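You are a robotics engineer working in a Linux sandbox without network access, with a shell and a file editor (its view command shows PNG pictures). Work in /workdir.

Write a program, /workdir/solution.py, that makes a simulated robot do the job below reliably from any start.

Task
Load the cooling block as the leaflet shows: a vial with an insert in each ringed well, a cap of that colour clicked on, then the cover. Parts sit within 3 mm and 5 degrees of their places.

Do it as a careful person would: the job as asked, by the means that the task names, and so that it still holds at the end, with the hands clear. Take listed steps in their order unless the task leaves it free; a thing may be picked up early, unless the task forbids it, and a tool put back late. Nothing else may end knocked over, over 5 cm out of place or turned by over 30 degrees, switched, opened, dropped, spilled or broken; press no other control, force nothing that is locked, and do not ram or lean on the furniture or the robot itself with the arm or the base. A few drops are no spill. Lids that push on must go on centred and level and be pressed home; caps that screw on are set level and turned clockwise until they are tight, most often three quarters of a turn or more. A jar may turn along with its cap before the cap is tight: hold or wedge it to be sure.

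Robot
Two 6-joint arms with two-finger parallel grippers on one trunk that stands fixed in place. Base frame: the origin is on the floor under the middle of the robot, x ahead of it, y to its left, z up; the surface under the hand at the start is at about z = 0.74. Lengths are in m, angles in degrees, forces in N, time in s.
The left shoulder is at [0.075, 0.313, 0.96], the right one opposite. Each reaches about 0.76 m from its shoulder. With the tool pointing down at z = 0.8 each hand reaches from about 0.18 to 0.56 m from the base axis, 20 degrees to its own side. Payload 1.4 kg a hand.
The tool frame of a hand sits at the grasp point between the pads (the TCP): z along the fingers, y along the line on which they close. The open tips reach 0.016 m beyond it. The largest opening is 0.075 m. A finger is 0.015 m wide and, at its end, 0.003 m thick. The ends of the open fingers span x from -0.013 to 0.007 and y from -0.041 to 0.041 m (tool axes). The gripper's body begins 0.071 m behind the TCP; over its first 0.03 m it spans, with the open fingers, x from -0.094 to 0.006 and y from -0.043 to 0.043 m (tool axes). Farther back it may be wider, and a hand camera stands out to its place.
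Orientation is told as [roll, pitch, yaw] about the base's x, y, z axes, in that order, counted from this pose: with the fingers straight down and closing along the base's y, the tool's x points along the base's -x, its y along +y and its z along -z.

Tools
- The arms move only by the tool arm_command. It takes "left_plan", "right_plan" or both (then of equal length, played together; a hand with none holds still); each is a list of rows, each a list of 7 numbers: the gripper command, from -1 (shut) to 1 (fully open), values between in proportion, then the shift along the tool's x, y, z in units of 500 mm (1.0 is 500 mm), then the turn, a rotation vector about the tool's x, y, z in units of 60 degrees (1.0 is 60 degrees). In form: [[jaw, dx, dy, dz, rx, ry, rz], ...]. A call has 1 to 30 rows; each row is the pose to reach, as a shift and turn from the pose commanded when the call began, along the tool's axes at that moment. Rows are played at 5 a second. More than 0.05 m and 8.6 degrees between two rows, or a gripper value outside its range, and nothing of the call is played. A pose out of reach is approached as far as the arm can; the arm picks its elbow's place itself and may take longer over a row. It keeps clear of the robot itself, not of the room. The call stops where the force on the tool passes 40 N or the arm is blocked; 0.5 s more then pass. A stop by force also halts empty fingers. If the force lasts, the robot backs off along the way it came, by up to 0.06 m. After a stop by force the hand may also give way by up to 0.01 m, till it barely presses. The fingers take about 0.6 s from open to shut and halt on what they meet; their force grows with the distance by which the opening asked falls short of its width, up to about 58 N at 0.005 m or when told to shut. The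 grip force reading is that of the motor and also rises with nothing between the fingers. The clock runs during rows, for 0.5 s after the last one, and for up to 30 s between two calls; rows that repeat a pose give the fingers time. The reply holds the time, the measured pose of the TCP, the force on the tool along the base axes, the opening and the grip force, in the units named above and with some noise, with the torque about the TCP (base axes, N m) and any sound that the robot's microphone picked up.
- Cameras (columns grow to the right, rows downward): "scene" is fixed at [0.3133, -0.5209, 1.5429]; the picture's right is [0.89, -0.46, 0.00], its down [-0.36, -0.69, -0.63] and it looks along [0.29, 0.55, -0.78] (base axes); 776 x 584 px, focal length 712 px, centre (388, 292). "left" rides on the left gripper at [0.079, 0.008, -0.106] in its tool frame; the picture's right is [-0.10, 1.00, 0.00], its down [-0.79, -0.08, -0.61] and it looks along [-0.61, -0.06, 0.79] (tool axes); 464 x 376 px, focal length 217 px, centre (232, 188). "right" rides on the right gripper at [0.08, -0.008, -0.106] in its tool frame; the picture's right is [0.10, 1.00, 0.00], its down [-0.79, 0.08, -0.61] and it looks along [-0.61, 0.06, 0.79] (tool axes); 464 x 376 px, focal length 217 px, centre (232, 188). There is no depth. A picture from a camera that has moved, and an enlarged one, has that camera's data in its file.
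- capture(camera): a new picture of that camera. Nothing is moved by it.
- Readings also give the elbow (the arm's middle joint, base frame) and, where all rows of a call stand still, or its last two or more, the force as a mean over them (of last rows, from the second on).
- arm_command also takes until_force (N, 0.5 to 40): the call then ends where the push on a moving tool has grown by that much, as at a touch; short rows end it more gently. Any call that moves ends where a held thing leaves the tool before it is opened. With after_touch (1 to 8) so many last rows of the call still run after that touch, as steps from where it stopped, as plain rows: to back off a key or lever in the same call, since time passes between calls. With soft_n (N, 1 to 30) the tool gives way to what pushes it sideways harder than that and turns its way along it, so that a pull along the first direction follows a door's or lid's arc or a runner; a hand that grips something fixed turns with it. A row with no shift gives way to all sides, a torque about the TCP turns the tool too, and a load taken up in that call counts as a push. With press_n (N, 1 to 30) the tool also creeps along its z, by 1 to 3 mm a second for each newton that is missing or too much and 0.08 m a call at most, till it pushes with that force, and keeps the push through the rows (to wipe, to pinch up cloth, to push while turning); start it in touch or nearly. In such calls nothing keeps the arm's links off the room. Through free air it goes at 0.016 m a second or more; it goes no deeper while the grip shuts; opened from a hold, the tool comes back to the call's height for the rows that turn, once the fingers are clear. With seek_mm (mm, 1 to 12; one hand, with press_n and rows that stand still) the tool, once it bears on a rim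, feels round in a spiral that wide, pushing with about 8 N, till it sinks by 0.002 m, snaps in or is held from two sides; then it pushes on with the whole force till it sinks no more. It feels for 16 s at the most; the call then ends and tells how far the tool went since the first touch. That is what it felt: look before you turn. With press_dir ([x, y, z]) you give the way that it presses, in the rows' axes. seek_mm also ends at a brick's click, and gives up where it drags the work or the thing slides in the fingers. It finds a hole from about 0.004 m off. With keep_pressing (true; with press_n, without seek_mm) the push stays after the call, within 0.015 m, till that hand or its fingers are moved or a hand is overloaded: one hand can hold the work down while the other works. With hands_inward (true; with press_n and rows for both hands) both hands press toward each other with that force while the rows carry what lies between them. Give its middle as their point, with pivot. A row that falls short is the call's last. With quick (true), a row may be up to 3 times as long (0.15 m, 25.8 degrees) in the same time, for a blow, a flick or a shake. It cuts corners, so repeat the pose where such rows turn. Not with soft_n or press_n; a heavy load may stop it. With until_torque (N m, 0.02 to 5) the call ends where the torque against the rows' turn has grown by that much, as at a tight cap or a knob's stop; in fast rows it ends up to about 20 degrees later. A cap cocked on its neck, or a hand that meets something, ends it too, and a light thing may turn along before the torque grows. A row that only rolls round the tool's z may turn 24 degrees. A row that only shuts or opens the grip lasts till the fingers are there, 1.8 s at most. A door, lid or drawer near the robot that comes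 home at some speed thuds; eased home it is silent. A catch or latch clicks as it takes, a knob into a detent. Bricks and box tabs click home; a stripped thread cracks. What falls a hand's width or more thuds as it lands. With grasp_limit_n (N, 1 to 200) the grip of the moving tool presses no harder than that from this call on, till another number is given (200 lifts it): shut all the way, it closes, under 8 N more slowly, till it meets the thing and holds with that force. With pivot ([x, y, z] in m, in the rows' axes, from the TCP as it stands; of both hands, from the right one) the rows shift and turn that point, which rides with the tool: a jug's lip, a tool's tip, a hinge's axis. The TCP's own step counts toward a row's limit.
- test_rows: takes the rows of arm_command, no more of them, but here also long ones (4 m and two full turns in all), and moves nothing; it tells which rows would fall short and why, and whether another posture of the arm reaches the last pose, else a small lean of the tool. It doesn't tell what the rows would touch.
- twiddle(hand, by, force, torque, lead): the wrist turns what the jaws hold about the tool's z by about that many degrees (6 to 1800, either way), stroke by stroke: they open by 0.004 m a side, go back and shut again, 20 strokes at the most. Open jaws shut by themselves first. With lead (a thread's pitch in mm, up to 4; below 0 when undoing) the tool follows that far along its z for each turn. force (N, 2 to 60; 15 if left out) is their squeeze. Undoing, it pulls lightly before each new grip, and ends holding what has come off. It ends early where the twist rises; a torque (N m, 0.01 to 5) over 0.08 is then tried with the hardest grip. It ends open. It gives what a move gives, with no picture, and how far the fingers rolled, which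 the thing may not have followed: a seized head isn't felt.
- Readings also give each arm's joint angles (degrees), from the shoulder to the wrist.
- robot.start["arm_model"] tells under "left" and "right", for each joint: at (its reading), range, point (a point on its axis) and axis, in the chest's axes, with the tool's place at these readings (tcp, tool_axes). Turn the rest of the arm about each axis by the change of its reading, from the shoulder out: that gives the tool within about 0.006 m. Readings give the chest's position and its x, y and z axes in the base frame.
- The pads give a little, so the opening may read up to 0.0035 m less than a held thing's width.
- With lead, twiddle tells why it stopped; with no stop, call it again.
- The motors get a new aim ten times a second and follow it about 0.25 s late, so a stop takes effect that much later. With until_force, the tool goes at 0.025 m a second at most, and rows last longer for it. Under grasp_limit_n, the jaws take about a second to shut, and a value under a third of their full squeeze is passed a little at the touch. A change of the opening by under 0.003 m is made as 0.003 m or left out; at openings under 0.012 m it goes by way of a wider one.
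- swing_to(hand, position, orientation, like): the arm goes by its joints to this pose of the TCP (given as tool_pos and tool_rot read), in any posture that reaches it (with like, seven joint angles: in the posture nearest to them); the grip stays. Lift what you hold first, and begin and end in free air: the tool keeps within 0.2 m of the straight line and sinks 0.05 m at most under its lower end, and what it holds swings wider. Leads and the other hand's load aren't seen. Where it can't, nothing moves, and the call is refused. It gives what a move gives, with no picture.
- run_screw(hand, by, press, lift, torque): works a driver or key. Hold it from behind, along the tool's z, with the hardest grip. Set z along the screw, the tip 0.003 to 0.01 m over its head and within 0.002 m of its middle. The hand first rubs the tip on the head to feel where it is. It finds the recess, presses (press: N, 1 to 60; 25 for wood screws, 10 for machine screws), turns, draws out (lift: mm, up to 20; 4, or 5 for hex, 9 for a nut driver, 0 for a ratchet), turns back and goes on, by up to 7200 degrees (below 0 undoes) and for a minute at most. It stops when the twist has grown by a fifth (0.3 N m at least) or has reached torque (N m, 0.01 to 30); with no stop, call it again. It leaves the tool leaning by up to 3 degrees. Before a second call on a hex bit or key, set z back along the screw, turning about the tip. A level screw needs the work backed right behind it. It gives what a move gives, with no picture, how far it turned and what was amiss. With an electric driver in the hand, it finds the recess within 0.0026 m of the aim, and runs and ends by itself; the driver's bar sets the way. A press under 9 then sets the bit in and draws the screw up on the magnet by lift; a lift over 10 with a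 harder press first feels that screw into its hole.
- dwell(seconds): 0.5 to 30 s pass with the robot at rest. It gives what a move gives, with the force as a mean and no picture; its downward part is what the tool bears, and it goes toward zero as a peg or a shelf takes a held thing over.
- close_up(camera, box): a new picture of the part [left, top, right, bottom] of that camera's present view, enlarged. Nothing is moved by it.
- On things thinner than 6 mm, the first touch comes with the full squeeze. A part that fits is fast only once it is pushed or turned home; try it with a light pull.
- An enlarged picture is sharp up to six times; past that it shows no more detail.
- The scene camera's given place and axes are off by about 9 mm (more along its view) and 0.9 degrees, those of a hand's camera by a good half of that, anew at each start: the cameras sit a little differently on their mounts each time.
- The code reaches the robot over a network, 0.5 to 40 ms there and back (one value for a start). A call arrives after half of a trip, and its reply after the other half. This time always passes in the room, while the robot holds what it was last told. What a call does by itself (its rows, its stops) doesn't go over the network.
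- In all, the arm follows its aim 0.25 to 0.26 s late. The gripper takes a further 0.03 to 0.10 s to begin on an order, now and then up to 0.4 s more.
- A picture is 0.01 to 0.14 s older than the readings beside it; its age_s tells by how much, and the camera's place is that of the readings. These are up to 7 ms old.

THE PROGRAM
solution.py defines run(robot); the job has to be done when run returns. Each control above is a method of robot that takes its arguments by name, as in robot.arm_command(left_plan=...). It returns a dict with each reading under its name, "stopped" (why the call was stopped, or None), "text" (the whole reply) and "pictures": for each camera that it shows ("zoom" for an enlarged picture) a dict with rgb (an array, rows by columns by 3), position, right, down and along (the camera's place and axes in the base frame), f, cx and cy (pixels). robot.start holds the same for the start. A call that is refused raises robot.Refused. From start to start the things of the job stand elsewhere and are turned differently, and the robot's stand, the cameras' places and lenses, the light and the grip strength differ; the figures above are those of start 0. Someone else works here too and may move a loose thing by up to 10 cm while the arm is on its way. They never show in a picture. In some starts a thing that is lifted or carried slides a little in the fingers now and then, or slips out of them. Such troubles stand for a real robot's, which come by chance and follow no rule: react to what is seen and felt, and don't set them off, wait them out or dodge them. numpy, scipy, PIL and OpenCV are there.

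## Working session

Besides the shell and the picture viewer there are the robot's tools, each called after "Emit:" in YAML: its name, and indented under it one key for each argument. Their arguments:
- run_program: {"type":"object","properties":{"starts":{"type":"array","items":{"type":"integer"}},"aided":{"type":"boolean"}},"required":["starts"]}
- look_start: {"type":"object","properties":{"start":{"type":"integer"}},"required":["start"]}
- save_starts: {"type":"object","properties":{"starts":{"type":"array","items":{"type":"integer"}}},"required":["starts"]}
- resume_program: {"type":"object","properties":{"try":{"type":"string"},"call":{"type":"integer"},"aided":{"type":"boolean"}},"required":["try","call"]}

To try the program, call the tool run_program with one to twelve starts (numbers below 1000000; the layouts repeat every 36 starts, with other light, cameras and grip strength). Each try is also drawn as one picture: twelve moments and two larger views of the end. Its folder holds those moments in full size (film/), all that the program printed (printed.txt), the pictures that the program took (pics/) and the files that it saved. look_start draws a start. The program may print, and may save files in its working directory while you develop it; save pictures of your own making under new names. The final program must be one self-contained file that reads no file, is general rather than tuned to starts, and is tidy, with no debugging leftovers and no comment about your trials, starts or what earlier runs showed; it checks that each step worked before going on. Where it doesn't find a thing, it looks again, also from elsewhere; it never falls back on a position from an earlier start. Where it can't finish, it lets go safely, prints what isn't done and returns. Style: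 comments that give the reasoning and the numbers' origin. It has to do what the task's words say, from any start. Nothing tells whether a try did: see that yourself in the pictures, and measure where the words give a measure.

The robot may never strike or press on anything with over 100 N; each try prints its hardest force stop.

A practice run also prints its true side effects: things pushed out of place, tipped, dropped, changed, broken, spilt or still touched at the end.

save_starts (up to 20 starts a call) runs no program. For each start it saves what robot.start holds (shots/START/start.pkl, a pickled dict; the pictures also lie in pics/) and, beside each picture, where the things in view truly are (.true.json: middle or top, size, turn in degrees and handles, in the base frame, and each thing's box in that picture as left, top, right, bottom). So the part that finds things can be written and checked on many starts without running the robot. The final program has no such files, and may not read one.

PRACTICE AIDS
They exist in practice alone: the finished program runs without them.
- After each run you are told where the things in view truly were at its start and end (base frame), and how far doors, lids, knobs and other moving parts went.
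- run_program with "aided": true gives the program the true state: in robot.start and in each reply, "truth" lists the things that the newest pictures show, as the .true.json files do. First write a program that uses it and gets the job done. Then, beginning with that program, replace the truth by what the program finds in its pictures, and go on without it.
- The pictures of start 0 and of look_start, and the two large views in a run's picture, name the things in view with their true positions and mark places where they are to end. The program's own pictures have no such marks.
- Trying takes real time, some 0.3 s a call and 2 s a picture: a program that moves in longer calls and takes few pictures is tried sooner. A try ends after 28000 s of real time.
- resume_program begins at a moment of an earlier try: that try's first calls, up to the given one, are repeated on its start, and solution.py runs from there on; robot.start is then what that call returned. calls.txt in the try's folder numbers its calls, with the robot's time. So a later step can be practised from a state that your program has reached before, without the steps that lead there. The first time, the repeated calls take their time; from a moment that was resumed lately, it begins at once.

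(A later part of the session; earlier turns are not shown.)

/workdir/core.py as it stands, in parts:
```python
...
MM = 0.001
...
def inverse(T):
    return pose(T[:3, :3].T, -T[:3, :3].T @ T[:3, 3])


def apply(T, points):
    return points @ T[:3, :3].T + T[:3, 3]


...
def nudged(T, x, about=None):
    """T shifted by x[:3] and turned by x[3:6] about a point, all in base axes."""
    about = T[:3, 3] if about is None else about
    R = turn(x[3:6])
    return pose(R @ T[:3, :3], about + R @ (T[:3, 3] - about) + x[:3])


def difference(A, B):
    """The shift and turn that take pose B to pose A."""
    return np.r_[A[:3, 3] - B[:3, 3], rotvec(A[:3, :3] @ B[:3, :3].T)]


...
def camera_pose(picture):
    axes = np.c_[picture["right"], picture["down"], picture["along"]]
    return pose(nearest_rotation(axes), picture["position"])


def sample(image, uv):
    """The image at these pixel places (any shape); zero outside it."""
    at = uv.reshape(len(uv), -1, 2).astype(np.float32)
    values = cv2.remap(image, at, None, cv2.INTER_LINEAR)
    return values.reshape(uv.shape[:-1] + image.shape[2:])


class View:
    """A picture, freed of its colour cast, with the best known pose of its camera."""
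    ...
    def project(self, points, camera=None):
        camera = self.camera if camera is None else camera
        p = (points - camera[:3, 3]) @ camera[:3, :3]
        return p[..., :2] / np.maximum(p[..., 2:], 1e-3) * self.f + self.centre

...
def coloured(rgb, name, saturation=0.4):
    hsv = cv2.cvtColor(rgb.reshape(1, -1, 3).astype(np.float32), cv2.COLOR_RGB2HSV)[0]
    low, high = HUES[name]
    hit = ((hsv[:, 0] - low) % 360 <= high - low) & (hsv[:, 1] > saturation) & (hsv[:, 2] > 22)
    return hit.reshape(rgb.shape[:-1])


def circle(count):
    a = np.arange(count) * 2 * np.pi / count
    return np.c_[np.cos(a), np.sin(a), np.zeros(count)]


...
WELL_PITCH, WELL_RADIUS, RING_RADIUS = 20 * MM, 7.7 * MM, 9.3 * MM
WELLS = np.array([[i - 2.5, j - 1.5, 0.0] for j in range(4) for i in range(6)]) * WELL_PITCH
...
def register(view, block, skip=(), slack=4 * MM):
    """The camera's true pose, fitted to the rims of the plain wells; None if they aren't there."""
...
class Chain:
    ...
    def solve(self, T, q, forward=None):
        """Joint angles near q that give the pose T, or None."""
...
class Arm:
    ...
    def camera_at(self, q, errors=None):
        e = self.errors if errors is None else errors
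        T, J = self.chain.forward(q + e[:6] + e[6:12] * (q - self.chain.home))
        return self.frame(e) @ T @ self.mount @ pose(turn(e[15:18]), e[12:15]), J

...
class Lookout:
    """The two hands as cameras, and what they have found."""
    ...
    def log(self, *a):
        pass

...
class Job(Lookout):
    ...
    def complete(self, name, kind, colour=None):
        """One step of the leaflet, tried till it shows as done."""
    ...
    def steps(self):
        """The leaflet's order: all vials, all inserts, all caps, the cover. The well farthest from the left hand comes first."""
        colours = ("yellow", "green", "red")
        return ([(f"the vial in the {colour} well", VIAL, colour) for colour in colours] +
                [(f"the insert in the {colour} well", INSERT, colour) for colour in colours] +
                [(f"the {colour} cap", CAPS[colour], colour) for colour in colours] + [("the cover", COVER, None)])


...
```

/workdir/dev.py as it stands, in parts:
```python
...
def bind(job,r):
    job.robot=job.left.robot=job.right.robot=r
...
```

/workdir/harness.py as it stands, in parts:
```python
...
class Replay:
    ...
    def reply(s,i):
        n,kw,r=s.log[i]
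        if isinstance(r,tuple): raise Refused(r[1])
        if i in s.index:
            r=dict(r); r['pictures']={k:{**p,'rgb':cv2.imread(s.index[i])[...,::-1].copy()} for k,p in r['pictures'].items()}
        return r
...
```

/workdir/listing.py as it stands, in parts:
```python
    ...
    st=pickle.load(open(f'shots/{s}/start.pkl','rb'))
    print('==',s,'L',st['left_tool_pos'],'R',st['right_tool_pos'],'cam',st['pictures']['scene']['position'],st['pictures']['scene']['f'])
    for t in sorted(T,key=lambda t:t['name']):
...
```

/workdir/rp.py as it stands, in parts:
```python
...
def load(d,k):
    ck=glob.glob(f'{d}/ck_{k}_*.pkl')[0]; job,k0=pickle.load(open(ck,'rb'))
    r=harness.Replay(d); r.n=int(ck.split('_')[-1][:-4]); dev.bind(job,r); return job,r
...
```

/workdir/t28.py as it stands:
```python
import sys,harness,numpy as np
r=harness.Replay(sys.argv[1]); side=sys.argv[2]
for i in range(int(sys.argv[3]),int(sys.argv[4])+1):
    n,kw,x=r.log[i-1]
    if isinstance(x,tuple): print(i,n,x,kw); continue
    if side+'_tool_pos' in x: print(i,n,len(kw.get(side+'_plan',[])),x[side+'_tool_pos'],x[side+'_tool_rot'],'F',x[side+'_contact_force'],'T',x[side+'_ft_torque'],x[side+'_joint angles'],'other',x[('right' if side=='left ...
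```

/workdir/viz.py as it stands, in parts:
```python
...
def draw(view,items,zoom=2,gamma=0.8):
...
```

View /workdir/v/m.png

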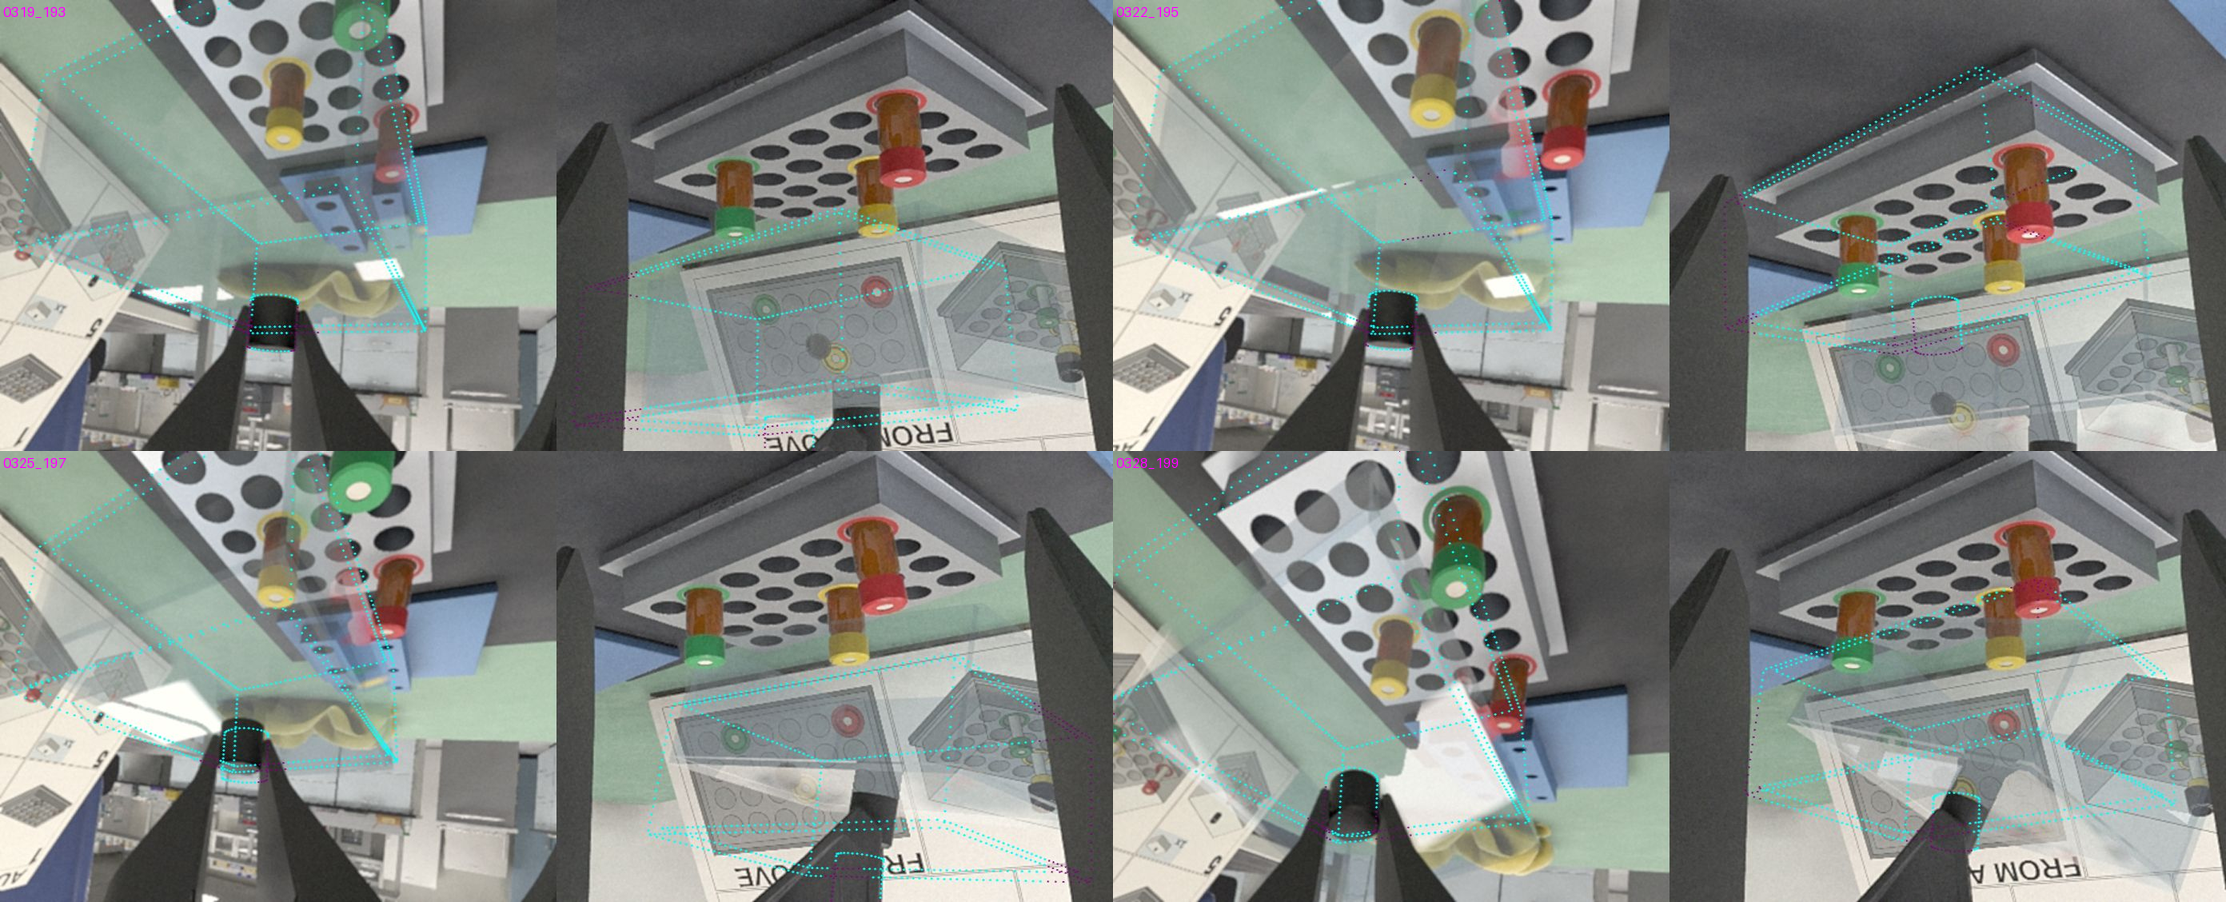

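```bash
cd /workdir && python t28.py runs/026_start209 right 306 331 | cut -c1-200; for s in 163 184 190 191 192 193 181 176 179 174 180; do echo $s; awk '/step 9/{f=1} f' runs/026_start$s/log.txt | grep -v "at grasp\|grip " | cut -c1-130; done | grep -v "look cover"
```

```text
306 arm_command 7 [0.5439, -0.0793, 0.8056] [-14.2, -42.7, -3.6] F [-0.2, 0.6, -0.4] T [0.04, 0.03, -0.01] [33.0, 51.1, 0.0, 77.7, 23.1, 126.1, 32.9] other [0.5, -0.9, 0.8]
307 arm_command 6 [0.5438, -0.0789, 0.8052] [-14.4, -42.6, -3.4] F [-2.3, -1.1, 0.0] T [0.06, -0.05, -0.01] [33.1, 51.2, 0.0, 77.5, 23.3, 126.2, 32.9] other [0.5, -0.2, 0.0]
308 arm_command 11 [0.5398, -0.0814, 0.8191] [-15.4, -41.4, -2.8] F [1.2, -0.2, -1.9] T [0.01, -0.04, -0.02] [33.1, 49.8, 0.0, 76.3, 27.3, 126.1, 32.9] other [0.7, -0.3, 1.0]
309 arm_command 11 [0.536, -0.0836, 0.8736] [-16.5, -40.2, -1.9] F [-0.2, 0.1, -1.4] T [0.0, -0.03, 0.03] [33.1, 45.8, 0.0, 70.1, 38.9, 125.9, 32.8] other [0.5, -0.6, 0.8]
310 arm_command 5 [0.5345, -0.0839, 0.881] [-16.3, -39.6, -1.9] F [-0.8, -0.8, -2.3] T [-0.01, -0.05, 0.01] [33.0, 45.4, 0.0, 68.9, 41.0, 125.5, 32.8] other [0.4, -0.7, 0.2]
311 swing_to 0 [0.3636, -0.3212, 0.9519] [0.1, -7.8, 1.6] F [-2.6, 0.1, -1.2] T [0.02, -0.02, -0.07] [-3.7, 9.6, 0.0, 99.7, 62.9, 89.2, -5.3] other [1.5, -0.8, -0.4]
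312 dwell 0 [0.3632, -0.3211, 0.952] [0.1, -7.7, 1.6] F [0.5, -0.1, -1.5] T [-0.04, -0.02, -0.07] [-3.7, 9.6, 0.0, 99.7, 63.0, 89.2, -5.2] other [0.6, 0.3, 0.2]
313 swing_to 0 [0.3631, -0.3212, 0.9521] [0.1, -7.7, 1.6] F [0.7, 0.3, -1.1] T [0.0, -0.02, 0.01] [-3.7, 9.6, 0.0, 99.7, 63.0, 89.2, -5.2] other [0.5, -0.7, 0.6]
314 dwell 0 [0.3632, -0.321, 0.9521] [0.1, -7.7, 1.6] F [0.2, -0.2, -1.2] T [0.01, -0.01, -0.02] [-3.7, 9.6, 0.0, 99.6, 63.0, 89.2, -5.2] other [0.1, 0.6, 0.2]
315 arm_command 0 [0.3632, -0.321, 0.9521] [0.1, -7.7, 1.6] F [0.0, 0.1, -1.5] T [-0.02, -0.02, -0.01] [-3.7, 9.6, 0.0, 99.6, 63.0, 89.2, -5.2] other [0.2, 0.4, 0.6]
317 arm_command 22 [0.5426, 0.0715, 0.8569] [3.8, -38.9, 60.6] F [6.7, 3.7, 0.2] T [-0.04, 0.08, -0.03] [33.7, 63.4, 0.0, 41.1, 41.2, 70.0, -22.0] other [0.0, 0.2, 0.3]
320 arm_command 15 [0.5471, 0.0805, 0.7966] [4.5, -34.3, 57.5] F [5.9, 3.9, -2.4] T [-0.11, 0.13, -0.01] [34.8, 79.8, 0.0, 20.5, 49.0, 73.2, -19.5] other [0.2, -0.4, 0.6]
323 arm_command 24 [0.5733, 0.094, 0.8552] [-0.9, -43.0, 59.1] F [6.6, 1.9, 4.4] T [0.07, 0.26, 0.09] [34.8, 72.6, 0.0, 25.7, 41.1, 74.5, -18.2] other [0.2, 0.1, 1.1]
326 arm_command 13 [0.5499, 0.0691, 0.8565] [-5.8, -33.0, 58.4] F [2.8, -1.7, 7.2] T [0.13, 0.04, 0.05] [36.6, 69.2, 0.0, 28.3, 49.6, 83.8, -18.3] other [2.6, 0.9, 0.2]
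329 arm_command 12 [0.5592, 0.074, 0.8524] [-6.4, -35.0, 58.3] F [1.5, -2.7, 9.9] T [0.28, 0.14, 0.11] [36.4, 70.6, 0.0, 27.3, 47.1, 83.8, -17.9] other [1.1, 0.3, 1.5]
163
[354] #### step 9 the cover 397
[354] == pick cover az 17.0 lean 28.0 0.0276 [ 1.  0. 13.] gap 102.1 cost 0.333
[367] way in: az 14.1 lean 31.6
[371] held [0.58 0.69] [518 538] [ 0.03  0.28 -0.44 10.86 -6.96 13.37]
[371] error [-3.93 -0.41 45.48] turn [-0.59  0.05 -0.58] [-1.8 -0.9 -2.1]
[374] held [0.63 0.77] [521 503] [-0.39 -0.13  0.11 -8.97 10.85 -9.52]
[374] error [-1.24 -2.85  1.23] turn [-0.34  0.77  0.49] [-0.2 -0.2 -0.7]
[377] held [0.65 0.75] [523 514] [-0.23 -0.07  0.2  -0.96 -2.46 -2.89]
[377] error [ 1.66 -3.86  0.57] turn [-0.38 -0.08 -0.02] [ 2.3  0.7 -1. ]
[380] held [0.7 0.8] [520 505] [-0.01  0.07 -0.03 -0.49 -0.27 -0.77]
[380] error [-1.25 -1.36  0.3 ] turn [-0.01  0.31 -0.02] [ 0.1  0.6 -1.6]
[384] held [0.66 0.78] [514 508] [ 0.11  0.02 -0.03 -0.87 -0.45 -0.81]
[384] error [-0.05 -0.52 -5.73] turn [ 0.08 -0.21  0.05] [0.5 0.1 0.1]
[384] in after 4
[386] down [  1.02  -0.83 -17.93] [-0.6 -0.3  0. ]
[390] placed [0.92 0.74] [106 106] [-0.05 -0.51 -0.13  1.56 10.26 -0.  ]
184
[372] #### step 9 the cover 399
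[372] == pick cover az -48.4 lean 28.0 0.0276 [ 1.  0. 13.] gap 51.4 cost 0.833
[388] way in: az 62.5 lean 27.9
[392] held [0.81 0.78] [537 604] [ 0.3   0.02 -0.55 -1.38  1.09 -1.8 ]
[392] error [ 0.64 -4.4  44.74] turn [-0.92  0.3  -0.04] [-1.5 -1.6 -0.9]
[395] held [0.75 0.68] [535 554] [ 0.03 -0.15  0.13  2.57  0.38 -1.04]
[395] error [ 0.05 -0.89  1.5 ] turn [-0.25  0.08 -0.  ] [ 0.  -0.4  0.2]
[398] held [0.71 0.76] [530 548] [-0.09  0.11 -0.06 -1.56 -0.78  0.48]
[398] error [-0.65 -0.56 -7.73] turn [ 0.09 -0.14 -0.02] [ 0.4  0.3 -0.8]
[398] in after 2
[400] down [ -0.26   0.13 -18.12] [1.9 0.8 0.1]
[404] placed [0.91 0.92] [106 106] [-0.93 -0.9  -0.21  5.69  0.73  0.  ]
190
[346] #### step 9 the cover 399
[346] == pick cover az -21.6 lean 28.0 0.0276 [ 1.  0. 13.] gap 99.8 cost 0.5
[364] way in: az 58.3 lean 22.6
[367] held [0.79 0.83] [489 587] [-0.5   0.11 -0.03 -0.76  3.56 -0.09]
[367] error [ 0.12 -0.63 46.79] turn [-0.46  0.37 -0.02] [ 0.5 -0.1 -1. ]
[370] held [0.69 0.74] [497 549] [-0.01 -0.07 -0.22 -0.31 -0.77 -1.48]
[370] error [-0.25 -0.29  2.09] turn [-0.18  0.12  0.09] [ 0.6 -0.4  0.5]
[373] held [0.7  0.84] [500 538] [-0.15 -0.04  0.12  1.09 -3.16 -0.1 ]
[373] error [-0.91 -0.58 -8.96] turn [-0.03 -0.09  0.08] [ 0.7  0.  -0.5]
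[373] in after 2
[375] down [ -1.35  -0.47 -17.82] [-2.4  0.1 -0.8]
[379] placed [0.9  0.72] [106 106] [-0.91 -0.84 -0.2   5.63  4.77  0.  ]
191
[370] #### step 9 the cover 398
[370] == pick cover az 3.0 lean 28.0 0.0276 [ 1.  0. 13.] gap 72.0 cost 0
[386] way in: az 20.2 lean 32.9
[390] held [0.63 0.82] [521 574] [-0.58  0.1  -0.22 -4.09 -0.87 -2.4 ]
[390] error [-2.33 -0.86 45.22] turn [-0.48  0.49  0.41] [-0.1 -0.1  0. ]
[393] held [0.57 0.74] [516 529] [ 0.21  0.14  0.03 -1.24  2.99  1.07]
[393] error [-1.24 -0.1   1.33] turn [-0.18  0.28  0.13] [0.5 0.1 0.3]
[396] held [0.66 0.79] [512 519] [-0.27  0.03  0.    0.98 -4.66 -1.41]
[396] error [ 0.3  -0.06 -7.68] turn [-0.1  -0.14  0.05] [-1.1 -0.6 -0.8]
[396] in after 2
[398] down [  1.39  -0.77 -18.03] [0.2 0.7 1.3]
[402] placed [0.9  0.92] [106 106] [ 0.77 -0.94 -0.18  0.89  2.78 -0.  ]
192
[327] #### step 9 the cover 345
[327] == pick cover az -0.406 lean 28.0 0.0276 [ 1.  0. 13.] gap 132.8 cost 0
[341] way in: az 51.8 lean 23.7
[344] held [0.72 0.78] [504 559] [-0.62 -0.12 -0.41 -3.25  0.14 -2.15]
[344] error [-2.39 -1.46 45.02] turn [-0.74  0.53  0.2 ] [-2.8 -0.8 -1.6]
[347] held [0.73 0.71] [516 523] [ 0.05  0.1   0.04  0.05 -0.12  0.23]
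[347] error [-1.14 -0.17  0.12] turn [-0.22  0.11 -0.05] [ 0.2 -0.3 -0.9]
[351] held [0.71 0.76] [517 519] [ 0.01 -0.1   0.04 -0.08  0.59  0.11]
[351] error [-0.94 -0.5  -6.18] turn [-0.12 -0.01  0.07] [-0.3 -0.2 -1. ]
[351] in after 2
[353] down [  0.82   0.52 -18.15] [ 0.4  1.  -0.2]
[357] placed [0.71 0.74] [106 106] [ 0.29 -0.   -0.18  6.11  6.26 -0.  ]
193
[317] #### step 9 the cover 343
[317] == pick cover az 1.4 lean 28.0 0.0276 [ 1.  0. 13.] gap 107.0 cost 0
[333] way in: az 27.4 lean 28.0
[336] held [0.69 0.66] [546 557] [-0.21 -0.22 -0.14  5.14  1.06  6.4 ]
[336] error [-1.34 -0.18 43.32] turn [-0.42  0.6  -0.45] [-1.3  0.  -0.5]
[339] held [0.73 0.82] [532 521] [-0.02 -0.05  0.05 -2.65  0.11 -1.25]
[339] error [-3.02 -2.05  1.8 ] turn [-0.6   0.51  0.1 ] [-2.1  0.5  0.1]
[342] held [0.74 0.79] [536 526] [-0.02 -0.   -0.05  1.22 -1.76 -1.41]
[342] error [-0.42 -1.98  2.6 ] turn [-0.1   0.12  0.06] [ 0.4  0.5 -1.3]
[345] held [0.72 0.82] [544 517] [ 0.55  0.26 -0.23 -4.46 14.26  4.63]
[345] error [ 3.69 -0.98 -0.05] turn [ 0.03  0.1  -0.24] [ 0.  -0.4  2.5]
[348] held [0.61 0.75] [541 521] [ 0.26  0.11 -0.18  1.15 -0.64  1.21]
[348] error [ 0.96 -0.79  2.64] turn [-0.1  -0.11 -0.28] [ 1.3  0.6 -0.8]
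[351] held [0.68 0.81] [529 515] [-0.22 -0.03  0.17  0.1  -0.54 -0.38]
[351] error [-0.71 -0.75 -6.75] turn [-0.04 -0.07  0.05] [-0.3 -0.4 -1.2]
[351] in after 5
[353] down [  0.34  -0.66 -18.05] [-0.3 -0.6 -0.8]
[357] placed [0.79 0.71] [106 106] [-0.38 -0.31 -0.12  5.13  4.44 -0.  ]
181
[356] #### step 9 the cover 369
[356] == pick cover az -11.0 lean 28.0 0.0276 [ 1.  0. 13.] gap 94.3 cost 0.333
[371] way in: az 64.8 lean 27.8
[375] held [0.78 0.81] [480 556] [-0.21  0.25 -0.52 -5.04 -4.65  4.83]
[375] error [-0.62 -2.43 45.36] turn [-0.12  0.42 -0.02] [-0.7 -0.9 -1. ]
[378] held [0.74 0.82] [478 524] [ 0.   -0.11  0.08  0.69 -0.96 -0.47]
[378] error [ 0.49 -1.58  2.21] turn [-0.49 -0.16  0.07] [-0.5  0.1 -1.6]
[381] held [0.77 0.77] [481 537] [-0.06  0.23 -0.08 -2.33 -2.28 -0.85]
[381] error [1.5  0.04 0.38] turn [ 0.01 -0.4   0.26] [-0.2 -1.1  1.3]
[385] held [0.6  0.82] [478 520] [-0.15 -0.01  0.18 -0.72 -1.    0.59]
[385] error [-0.07 -0.85 -7.49] turn [-0.18  0.1   0.12] [ 0.2 -0.1 -0.4]
[385] in after 3
[387] down [ -0.14   1.97 -17.82] [5.8 2.  1.1]
[391] placed [0.9  0.72] [106 106] [-0.27 -0.28 -0.28  6.09  2.22  0.  ]
176
[386] #### step 9 the cover 412
[386] == pick cover az 4.4 lean 28.0 0.0276 [ 1.  0. 13.] gap 88.8 cost 0
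[399] way in: az 21.4 lean 31.7
[403] held [0.78 0.74] [540 557] [-0.73  0.03 -0.22  0.14  4.    1.38]
[403] error [-0.63 -3.39 42.69] turn [-0.76  0.35  0.12] [-1.3  0.2 -1.9]
[406] held [0.75 0.72] [539 523] [ 0.02 -0.1   0.07  0.56  1.18  1.51]
[406] error [-0.18 -1.38  1.65] turn [-0.28  0.33 -0.02] [ 0.6 -0.1 -1. ]
[409] held [0.62 0.73] [528 514] [-0.01  0.14 -0.09  0.26 -2.8  -0.99]
[409] error [-0.34 -0.97 -6.68] turn [ 0.09 -0.24 -0.03] [ 0.3 -0.3 -1.3]
[409] in after 2
[411] down [  1.95  -0.08 -18.03] [ 0.   0.9 -0.2]
[415] placed [0.97 0.94] [106 106] [ 0.73 -0.08 -0.22 -0.8   9.26 -0.  ]
179
[354] #### step 9 the cover 372
[354] == pick cover az 12.8 lean 28.0 0.0276 [ 1.  0. 13.] gap 107.0 cost 0.167
[370] way in: az 20.8 lean 28.4
[373] held [0.67 0.82] [507 571] [-1.08 -0.17 -0.11  2.86  0.76 -1.7 ]
[373] error [ 0.7  -5.17 43.04] turn [-0.96  0.2   0.16] [-1.  -0.5 -1.6]
[376] held [0.7  0.78] [503 538] [ 0.07 -0.03  0.01 -4.01  1.32 -5.74]
[376] error [-2.1  -2.64  1.24] turn [-0.42  0.43  0.5 ] [ 1.   0.1 -0.7]
[379] held [0.61 0.68] [506 538] [-0.05 -0.06 -0.08 -1.81 -1.01 -7.23]
[379] error [ 0.11 -1.81  0.99] turn [-0.23 -0.04  0.38] [ 2.6  2.4 -1.7]
[382] held [0.65 0.77] [512 521] [  2.38   0.03  -1.24  -9.34  40.63 -15.65]
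[382] error [ 0.46 -0.34 -1.34] turn [-0.37  1.42  0.91] [-0.4  0.   0.7]
[386] held [0.7 0.8] [504 522] [ 0.05  0.11 -0.07 -3.42 -1.75 -4.99]
[386] error [-0.48 -0.37 -5.9 ] turn [ 0.43 -0.25  0.21] [ 0.5  0.5 -0.8]
[386] in after 4
[388] down [  1.63   0.31 -17.06] [ 1.   0.4 -0.1]
[392] placed [0.83 0.88] [106 106] [ 0.1  -0.52 -0.12  5.26  5.82  0.  ]
174
[338] #### step 9 the cover 362
[338] == pick cover az -53.7 lean 40.0 0.0276 [ 1.  0. 13.] gap 59.2 cost 2.2
[354] way in: az 55.4 lean 39.7
[358] held [0.77 0.86] [516 560] [-0.98 -0.1   0.38  2.4   1.39  4.35]
[358] error [-1.11 -0.05 42.41] turn [-1.09  0.74 -0.53] [-3.5 -2.7 -1.7]
[361] held [0.69 0.78] [508 548] [-0.07 -0.06  0.14  1.9  -0.65  0.17]
[361] error [-0.76  1.68  0.01] turn [-0.01  0.05  0.11] [0.  0.4 0.4]
[365] held [0.67 0.81] [509 525] [ 0.1   0.07 -0.07 -1.3   1.25 -0.43]
[365] error [-0.7  -0.71 -8.39] turn [ 0.19 -0.01  0.25] [-2.   0.  -0.3]
[365] in after 2
[367] down [  0.48   1.42 -17.62] [-2.7 -1.1  0.5]
[371] placed [0.91 0.97] [106 106] [ 0.71  0.29 -0.21  0.9   5.64 -0.  ]
180
[437] #### step 9 the cover 436
[437] == pick cover az -28.8 lean 32.0 0.0276 [ 1.  0. 13.] gap 29.5 cost 1.0
[454] way in: az 58.1 lean 32.1
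[458] held [0.76 0.8 ] [505 563] [-0.91  0.1  -0.18 -1.49  0.99  1.83]
[458] error [-3.32 -1.92 43.39] turn [-0.73  0.71 -0.39] [-2.4 -1.1 -1.5]
[461] held [0.75 0.78] [509 531] [-0.27 -0.09  0.2   0.57 -4.56 -0.64]
[461] error [-1.65  0.76  0.21] turn [-0.04  0.11  0.25] [ 0.2 -0.1  0.6]
[465] held [0.68 0.85] [514 532] [ 0.94 -0.02 -0.6   0.39 16.86  0.04]
[465] error [ 0.44  0.97 -0.62] turn [-0.48  0.03  0.18] [0.  1.  1.1]
[469] held [0.73 0.8 ] [504 525] [ 0.12  0.13 -0.08 -1.59  0.87 -0.43]
[469] error [-0.96 -0.54 -5.8 ] turn [ 0.01 -0.01  0.22] [ 1.  -0.3 -1.2]
[469] in after 3
[471] down [ -0.62  -0.46 -17.79] [-0.3  0.2 -0.6]
[475] placed [0.78 0.87] [106 106] [-0.83 -0.62 -0.14  3.3   2.15  0.  ]
```

```bash
cd /workdir && cat rp.py viz.py mont.py; ls runs/026_start209/*.pkl; cat > t32.py <<'E'
import sys,numpy as np,pickle,glob,core,dev,harness,viz,cv2
from core import *
d=sys.argv[1]; k=int(sys.argv[2]); upto=int(sys.argv[3])
ck=glob.glob(f'{d}/ck_{k}_*.pkl')[0]; job,_=pickle.load(open(ck,'rb'))
r=harness.Replay(d); r.n=int(ck.split('_')[-1][:-4]); dev.bind(job,r)
core.Lookout.log=lambda s,*a: print(r.n,*map(dev.fmt,a))
reg=core.Lookout.registered; ims=[]
def registered(self,view,slack):
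    c=reg(self,view,slack)
    print(r.n,'reg',slack,None if c is None else difference(c,view.camera)*1000, view.eye)
    if r.n>=int(sys.argv[4]):
        pts=apply(self.bench.block,(WELLS[:,None]+WELL_RADIUS*circle(16)).reshape(-1,3))
        first=view.camera; a=viz.draw(view,[(pts,(0,255,255))],1.3)
        if c is not None: view.camera=c
        b=viz.draw(view,[(pts,(255,255,0))],1.3); view.camera=first
        ims.append(np.hstack([a,b]))
    if r.n>=upto: raise EOFError
    return c
core.Lookout.registered=registered
try: job.complete(*job.steps()[k])
except EOFError as e: print(e)
cv2.imwrite('v/m.png',np.vstack(ims)[...,::-1])
for a in (job.left,job.right): print(a.side,len(a.sightings),a.errors*1000)
E
python t32.py runs/026_start209 9 322 318
```

```text
"""replay a run offline from a checkpoint: python rp.py RUN CK_STEP n_steps ; dumps registration inputs"""
import sys,glob,pickle,os,copy
import numpy as np
import core,dev,harness
def load(d,k):
    ck=glob.glob(f'{d}/ck_{k}_*.pkl')[0]; job,k0=pickle.load(open(ck,'rb'))
    r=harness.Replay(d); r.n=int(ck.split('_')[-1][:-4]); dev.bind(job,r); return job,r
if __name__=='__main__':
    d=sys.argv[1]; out=[]
    reg=core.register
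    for k in map(int,sys.argv[2].split(',')):
        job,r=load(d,k)
        def register(view,block,skip=(),slack=0.004):
            c=reg(view,block,skip,slack)
            v=copy.copy(view); v.light=None
            out.append((r.n,v,block,dict(job.bench.rings),slack,c)); return c
        core.register=register
        try: job.complete(*job.steps()[k])
        except Exception as e: print(k,r.n,repr(e))
    pickle.dump(out,open('v/regs.pkl','wb')); print(len(out))
from core import *
def draw(view,items,zoom=2,gamma=0.8):
    im=cv2.resize(view.rgb,None,fx=zoom,fy=zoom,interpolation=cv2.INTER_CUBIC)
    im=(255*(im/255.)**gamma).astype(np.uint8)
    for pts,col in items:
        uv=view.project(pts); ok=view.shows(uv)
        for (u,v),o in zip((uv+.5)*zoom-.5,ok):
            if abs(u)<5000 and abs(v)<5000: cv2.circle(im,(int(u*16),int(v*16)),14 if o else 8,col if o else (128,0,128),-1,cv2.LINE_AA,4)
    return im
import sys
from PIL import Image, ImageDraw
def mont(files,out,cols=3,scale=1.0,labels=None):
    ims=[Image.open(f).convert('RGB') if isinstance(f,str) else Image.fromarray(f) for f in files]
    ims=[i.resize((int(i.width*scale),int(i.height*scale)),Image.LANCZOS) for i in ims]
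    w=max(i.width for i in ims); h=max(i.height for i in ims)
    rows=(len(ims)+cols-1)//cols
    W=Image.new('RGB',(w*cols,h*rows))
    for k,(i,f) in enumerate(zip(ims,files)):
        lab=labels[k] if labels else (f.split('/')[-1][:-4] if isinstance(f,str) else str(k))
        ImageDraw.Draw(i).text((3,3),lab,fill=(255,0,255),font_size=14)
        W.paste(i,((k%cols)*w,(k//cols)*h))
    W.save(out)
if __name__=='__main__':
    mont(sys.argv[3:],'v/m.png',int(sys.argv[1]),float(sys.argv[2]))
runs/026_start209/calls.pkl
runs/026_start209/ck_0_56.pkl
runs/026_start209/ck_1_87.pkl
runs/026_start209/ck_2_111.pkl
runs/026_start209/ck_3_137.pkl
runs/026_start209/ck_4_161.pkl
runs/026_start209/ck_5_184.pkl
runs/026_start209/ck_6_210.pkl
runs/026_start209/ck_7_239.pkl
runs/026_start209/ck_8_269.pkl
runs/026_start209/ck_9_298.pkl
runs/026_start209/fits.pkl
298 == pick cover az -15.3 lean 48.0 0.0276 [ 1.  0. 13.] gap 56.9 cost 2.3
303 look cover False 0.789 [526] [  1.78  -1.22   1.06  -6.81   4.95 -11.51]
305 look cover False 0.776 [541] [-0.79  0.92 -0.44 -0.91  0.27  2.2 ]
306 at grasp [ 0.09  0.58  0.85  0.68 -4.27 -1.43]
307 grip 17.4
316 reg 0.006 [ 0.25  0.6   0.32  2.8  -0.77 -1.12] [0.29 0.28 0.89]
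316 way in: az 61.6 lean 46.3
318 reg 0.003 [-10.75 -16.71  11.02  22.3  -28.65   0.63] [ 0.47 -0.05  0.89]
319 reg 0.003 [ 0.15  0.51  0.25  2.35 -0.16 -1.01] [0.29 0.28 0.89]
319 held [0.72 0.41] [547 509] [ -2.09  -0.68   2.96 -27.26 -31.42 -39.59]
319 error [-14.03 -16.64  45.91] turn [ 1.31 -0.98  2.58] [6.7 3.7 0.2]
321 reg 0.003 None [ 0.47 -0.05  0.84]
321 reg 0.007 None [ 0.47 -0.05  0.84]
321 no registration right
322 reg 0.003 [-0.18  0.21  0.28 -0.28  0.61  0.96] [0.29 0.28 0.89]

left 8 [ -1.29  -1.71   0.81  11.03 -13.21   4.84   1.77   0.91  -3.71  -4.14  -3.15  -0.36   1.13   2.02   1.53   1.43  -1.84  -2.15   0.5    0.85   0.16   2.19]
right 6 [  6.94   9.98 -27.44 -93.08  -0.09  11.03   4.47   4.11  -2.03  -4.34  -5.06  -5.14  -1.23  -2.4   -1.88  -1.47  -3.63  -1.54 -31.61 -11.54  -0.49 -10.74]
```

View /workdir/v/m.png

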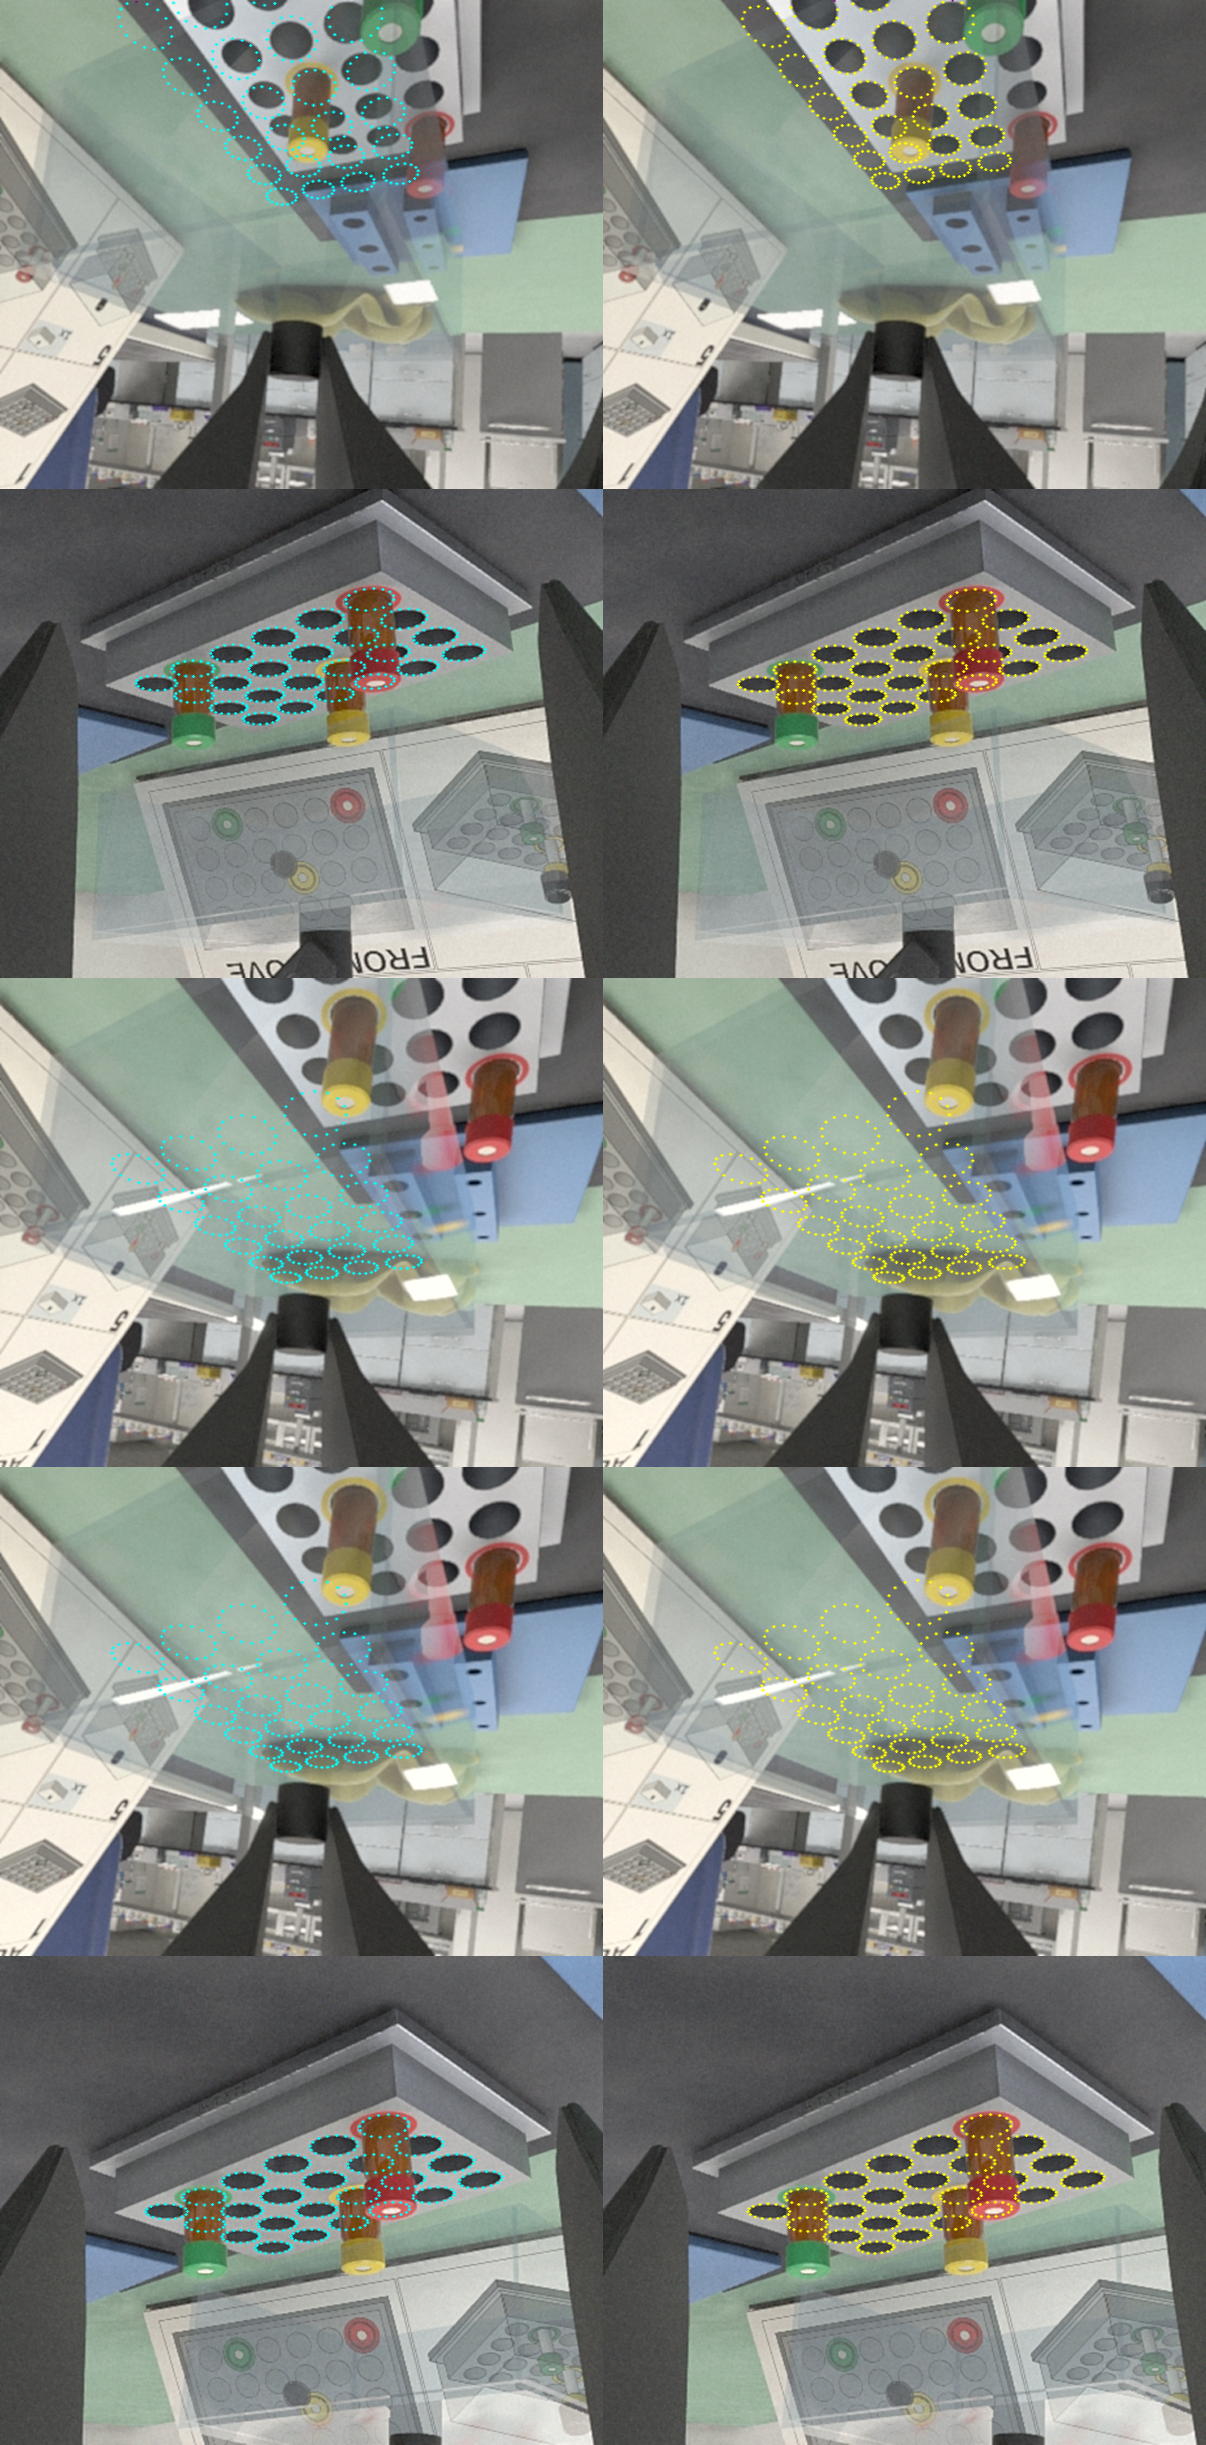

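```bash
cd /workdir && head -5 runs/026_start209/log.txt; cat > t33.py <<'E'
import sys,numpy as np,pickle,glob,core,dev,harness,viz,cv2,rp
from core import *
d='runs/026_start209'
job,r=rp.load(d,9); arm=job.right; block=job.bench.block
print('block',block[:3,3],job.bench.rings)
for q,C in arm.sightings: print(np.degrees(q), difference(arm.camera_at(q)[0],C)*1000,'raw',difference(arm.camera_at(q,np.zeros(22))[0],C)*1000)
for n in (318,321,324,327,330,333):
    pic=r.reply(n-1)['pictures']['zoom']
    q=arm.chain.solve(camera_pose(pic)@inverse(arm.mount),np.radians([34,63,41,41,70,-22]))
    C0=arm.camera_at(q)[0]; best=None
    rng=np.random.default_rng(0)
    for k in range(300):
        C=nudged(C0,np.r_[rng.normal(size=3)*.025,0,0,0])
        v=View(pic,C,arm.cast); c=register(v,block,job.bench.rings.values(),6*MM)
        if c is None: continue
        v.camera=c; s=0
        for colour,well in job.bench.rings.items():
            s+=coloured(sample(v.rgb,v.project(apply(block,WELLS[well]+RING_RADIUS*circle(36)))),colour,.2).sum()
        if best is None or s>best[0]: best=s,c
    if best: print(n,np.degrees(q),best[0],'true-model',difference(best[1],C0)*1000,'true',best[1][:3,3]*1000,'read',np.array(pic['position'])*1000,pic.get('age_s'))
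E
python t33.py
```

```text
[13] fingers left 0.977 [ 2.15 -1.21  0.27  0.    0.    6.35]
[25] block [536.69  87.58 766.  ] -90.2 7
[32] fingers right 0.923 [-3.28  3.66  0.83  0.    0.    9.12]
[52] cover [ 0.54 -0.11  0.74] (array([540.61, -80.33, 743.12]), 13.606035110780704, 4.82)
[56] #### step 0 the vial in the yellow well 36
block [0.54 0.09 0.77] {'red': 0, 'yellow': 14, 'green': 4}
[37.62 44.13 49.13 71.35 89.59 -0.36] [ 0.23 -1.72  0.29 -0.22 -0.68 -0.83] raw [ 21.07  -3.93   8.19 -68.31  85.11  20.61]
[37.37 46.6  57.55 52.67 89.74 -2.51] [-0.08 -0.78  0.28 -0.13 -0.38 -0.33] raw [ 19.38  -3.61   5.97 -69.06  83.39  20.86]
[ 24.53  50.04  49.03  68.11  81.27 -27.18] [-0.   -0.13 -0.23 -1.72  4.25  4.44] raw [ 18.55   2.73   6.68 -47.95 101.36  29.36]
[41.55 59.91 46.54 41.61 98.63 10.2 ] [ 0.98  0.84  0.22 -0.05 -1.04 -2.74] raw [ 21.06  -3.76   4.25 -76.04  75.6   15.86]
[ 36.73  50.68  62.64  46.35  78.18 -22.51] [-0.51  0.18 -0.29  1.49  1.03 -0.5 ] raw [ 17.95  -1.87   4.92 -64.47  83.07  22.73]
[ 37.92  26.56 109.07  19.12  91.27   1.01] [-0.27  1.92 -0.14  0.14  0.4   3.84] raw [ 17.18  -3.53   3.9  -70.35  84.11  24.45]
318 [ 33.69  62.89  42.22  40.58  69.99 -21.97] 54 true-model [  7.77   3.09  11.15  21.26 -35.61  -2.11] true [482.06 -43.4  896.87] read [491.9 -47.3 887.6] 0.029
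324 [ 34.72  71.39  28.17  39.68  74.53 -18.19] 49 true-model [-9.   -9.83 -1.9   0.08 -2.29 -2.29] true [483.69 -30.5  874.56] read [511.3 -21.3 877.6] 0.038
327 [ 36.6   68.33  30.07  48.64  83.82 -18.28] 78 true-model [-4.17 -7.27 -1.37  3.41 -6.43 -5.15] true [458.29 -41.88 896.3 ] read [481.9 -35.7 901.2] 0.025
330 [ 36.4   69.62  29.31  45.98  83.74 -17.87] 76 true-model [-4.34 -7.99 -1.13  5.55 -6.58 -5.65] true [465.6  -38.16 888.34] read [489.3 -31.2 892.5] 0.032
333 [ 37.27  70.28  32.55  39.25  83.82 -17.1 ] 63 true-model [-4.7  -7.73 -0.96  7.35 -8.06 -4.87] true [468.5  -23.71 868.66] read [492.5 -17.4 871.9] 0.028
```

```bash
cd /workdir && cat > t33.py <<'E'
import sys,numpy as np,pickle,glob,core,dev,harness,viz,cv2,rp
from core import *
d='runs/026_start209'
job,r=rp.load(d,9); arm=job.right; block=job.bench.block
for n in range(317,328):
    name,kw,x=r.log[n-1]
    print(n,name,x.get('clock'),x.get('right_tool_pos'),x.get('right_joint angles'),list(x.keys()) if n in (320,321) else '')
    if n==320: print(x['text']); print(np.array(kw['right_plan'])[:,1:4]*500, np.array(kw['right_plan'])[:,4:]*60)
for n in (321,):
    pic=r.reply(n-1)['pictures']['zoom']
    q=arm.chain.solve(camera_pose(pic)@inverse(arm.mount),np.radians([34,63,41,41,70,-22]))
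    C0=arm.camera_at(q)[0]; best=None
    rng=np.random.default_rng(0)
    for k in range(2500):
        C=nudged(C0,np.r_[rng.normal(size=3)*.025+[0,0,.02],rng.normal(size=3)*.03])
        v=View(pic,C,arm.cast); c=register(v,block,job.bench.rings.values(),6*MM)
        if c is None: continue
        v.camera=c; s=0
        for colour,well in job.bench.rings.items():
            s+=coloured(sample(v.rgb,v.project(apply(block,WELLS[well]+RING_RADIUS*circle(36)))),colour,.2).sum()
        if best is None or s>best[0]: best=s,c
    if best: print(n,np.degrees(q),best[0],'true-model',difference(best[1],C0)*1000,'true',best[1][:3,3]*1000,'read',np.array(pic['position'])*1000,pic.get('age_s'))
E
python t33.py
```

```text
317 arm_command 412.9 [0.5426, 0.0715, 0.8569] [33.7, 63.4, 0.0, 41.1, 41.2, 70.0, -22.0] 
318 close_up None None None 
319 close_up None None None 
320 arm_command 419.7 [0.5471, 0.0805, 0.7966] [34.8, 79.8, 0.0, 20.5, 49.0, 73.2, -19.5] ['stopped', 'text', 'clock', 'left_tool_pos', 'left_tool_rot', 'left_contact_force', 'left_mean force', 'left_ft_torque', 'left_width', 'left_finger_force', 'left_joint angles', 'left_elbow', 'right_tool_pos', 'right_tool_rot', 'right_contact_force', 'right_mean force', 'right_ft_torque', 'right_width', 'right_finger_force', 'right_joint angles', 'right_elbow', "right joints allow a turn about the tool's z of", 'chest position', 'chest axes', 'pictures']
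clock: 419.7
left_tool_pos: [0.3888, 0.2051, 0.848]
left_tool_rot: [1.1, -33.8, -35.1]
left_contact_force: [0.2, -0.4, 0.6]
left_mean force: [0.27, -0.31, 0.6]
left_ft_torque: [0.02, -0.01, 0.01]
left_width: 0.0749
left_finger_force: 0.0
left_joint angles: [13.1, 5.6, 0.0, 134.4, 7.8, 79.0, -18.5]
left_elbow: [0.1047, 0.29, 1.2229]
right_tool_pos: [0.5471, 0.0805, 0.7966]
right_tool_rot: [4.5, -34.3, 57.5]
right_contact_force: [5.9, 3.9, -2.4]
right_mean force: [-1.04, -0.41, -0.56]
right_ft_torque: [-0.11, 0.13, -0.01]
right_width: 0.0169
right_finger_force: 28.5
right_joint angles: [34.8, 79.8, 0.0, 20.5, 49.0, 73.2, -19.5]
right_elbow: [0.2899, -0.1399, 1.0071]
right joints allow a turn about the tool's z of: [0.0, -100.0]
chest position: [0.0001, 0.0002, 0.9601]
chest axes: [[1.0, 0.0, 0.0], [0.0, 1.0, 0.0], [0.0, 0.0, 1.0]]
[[ 6.41  0.11  3.39]
 [ 2.07 -1.35  7.42]
 [-2.49 -2.89 11.42]
 [-5.46 -0.34  7.22]
 [-1.07  1.57 11.64]
 [-1.82 -1.72 10.97]
 [ 0.62 -2.93 16.39]
 [ 6.24 -2.92 23.52]
 [10.3  -2.98 27.8 ]
 [10.93 -4.77 31.25]
 [15.09 -5.45 38.64]
 [19.12 -5.53 42.92]
 [19.66 -7.36 46.41]
 [19.66 -7.36 46.41]
 [19.66 -7.36 46.41]] [[0.26 0.92 0.75]
 [0.71 1.34 1.22]
 [1.16 1.75 1.69]
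 [1.82 1.6  1.95]
 [2.04 2.62 2.64]
 [2.04 2.12 2.47]
 [2.04 2.11 2.47]
 [1.86 2.6  2.64]
 [1.86 2.6  2.64]
 [1.91 2.46 2.59]
 [1.87 2.59 2.63]
 [1.87 2.59 2.63]
 [1.92 2.44 2.58]
 [1.92 2.44 2.58]
 [1.92 2.44 2.58]]
321 close_up None None None ['stopped', 'text', '1.54 times; it has an f, cx and cy of its own', 'pictures']
322 close_up None None None 
323 arm_command 428.3 [0.5733, 0.094, 0.8552] [34.8, 72.6, 0.0, 25.7, 41.1, 74.5, -18.2] 
324 close_up None None None 
325 close_up None None None 
326 arm_command 435.4 [0.5499, 0.0691, 0.8565] [36.6, 69.2, 0.0, 28.3, 49.6, 83.8, -18.3] 
327 close_up None None None 
321 [ 34.79  78.12  23.97  47.09  73.14 -19.46] 52 true-model [  16.24    9.96   49.09  105.45 -154.14    2.32] true [490.68 -23.44 882.12] read [493.5 -33.8 837.3] 0.043
```

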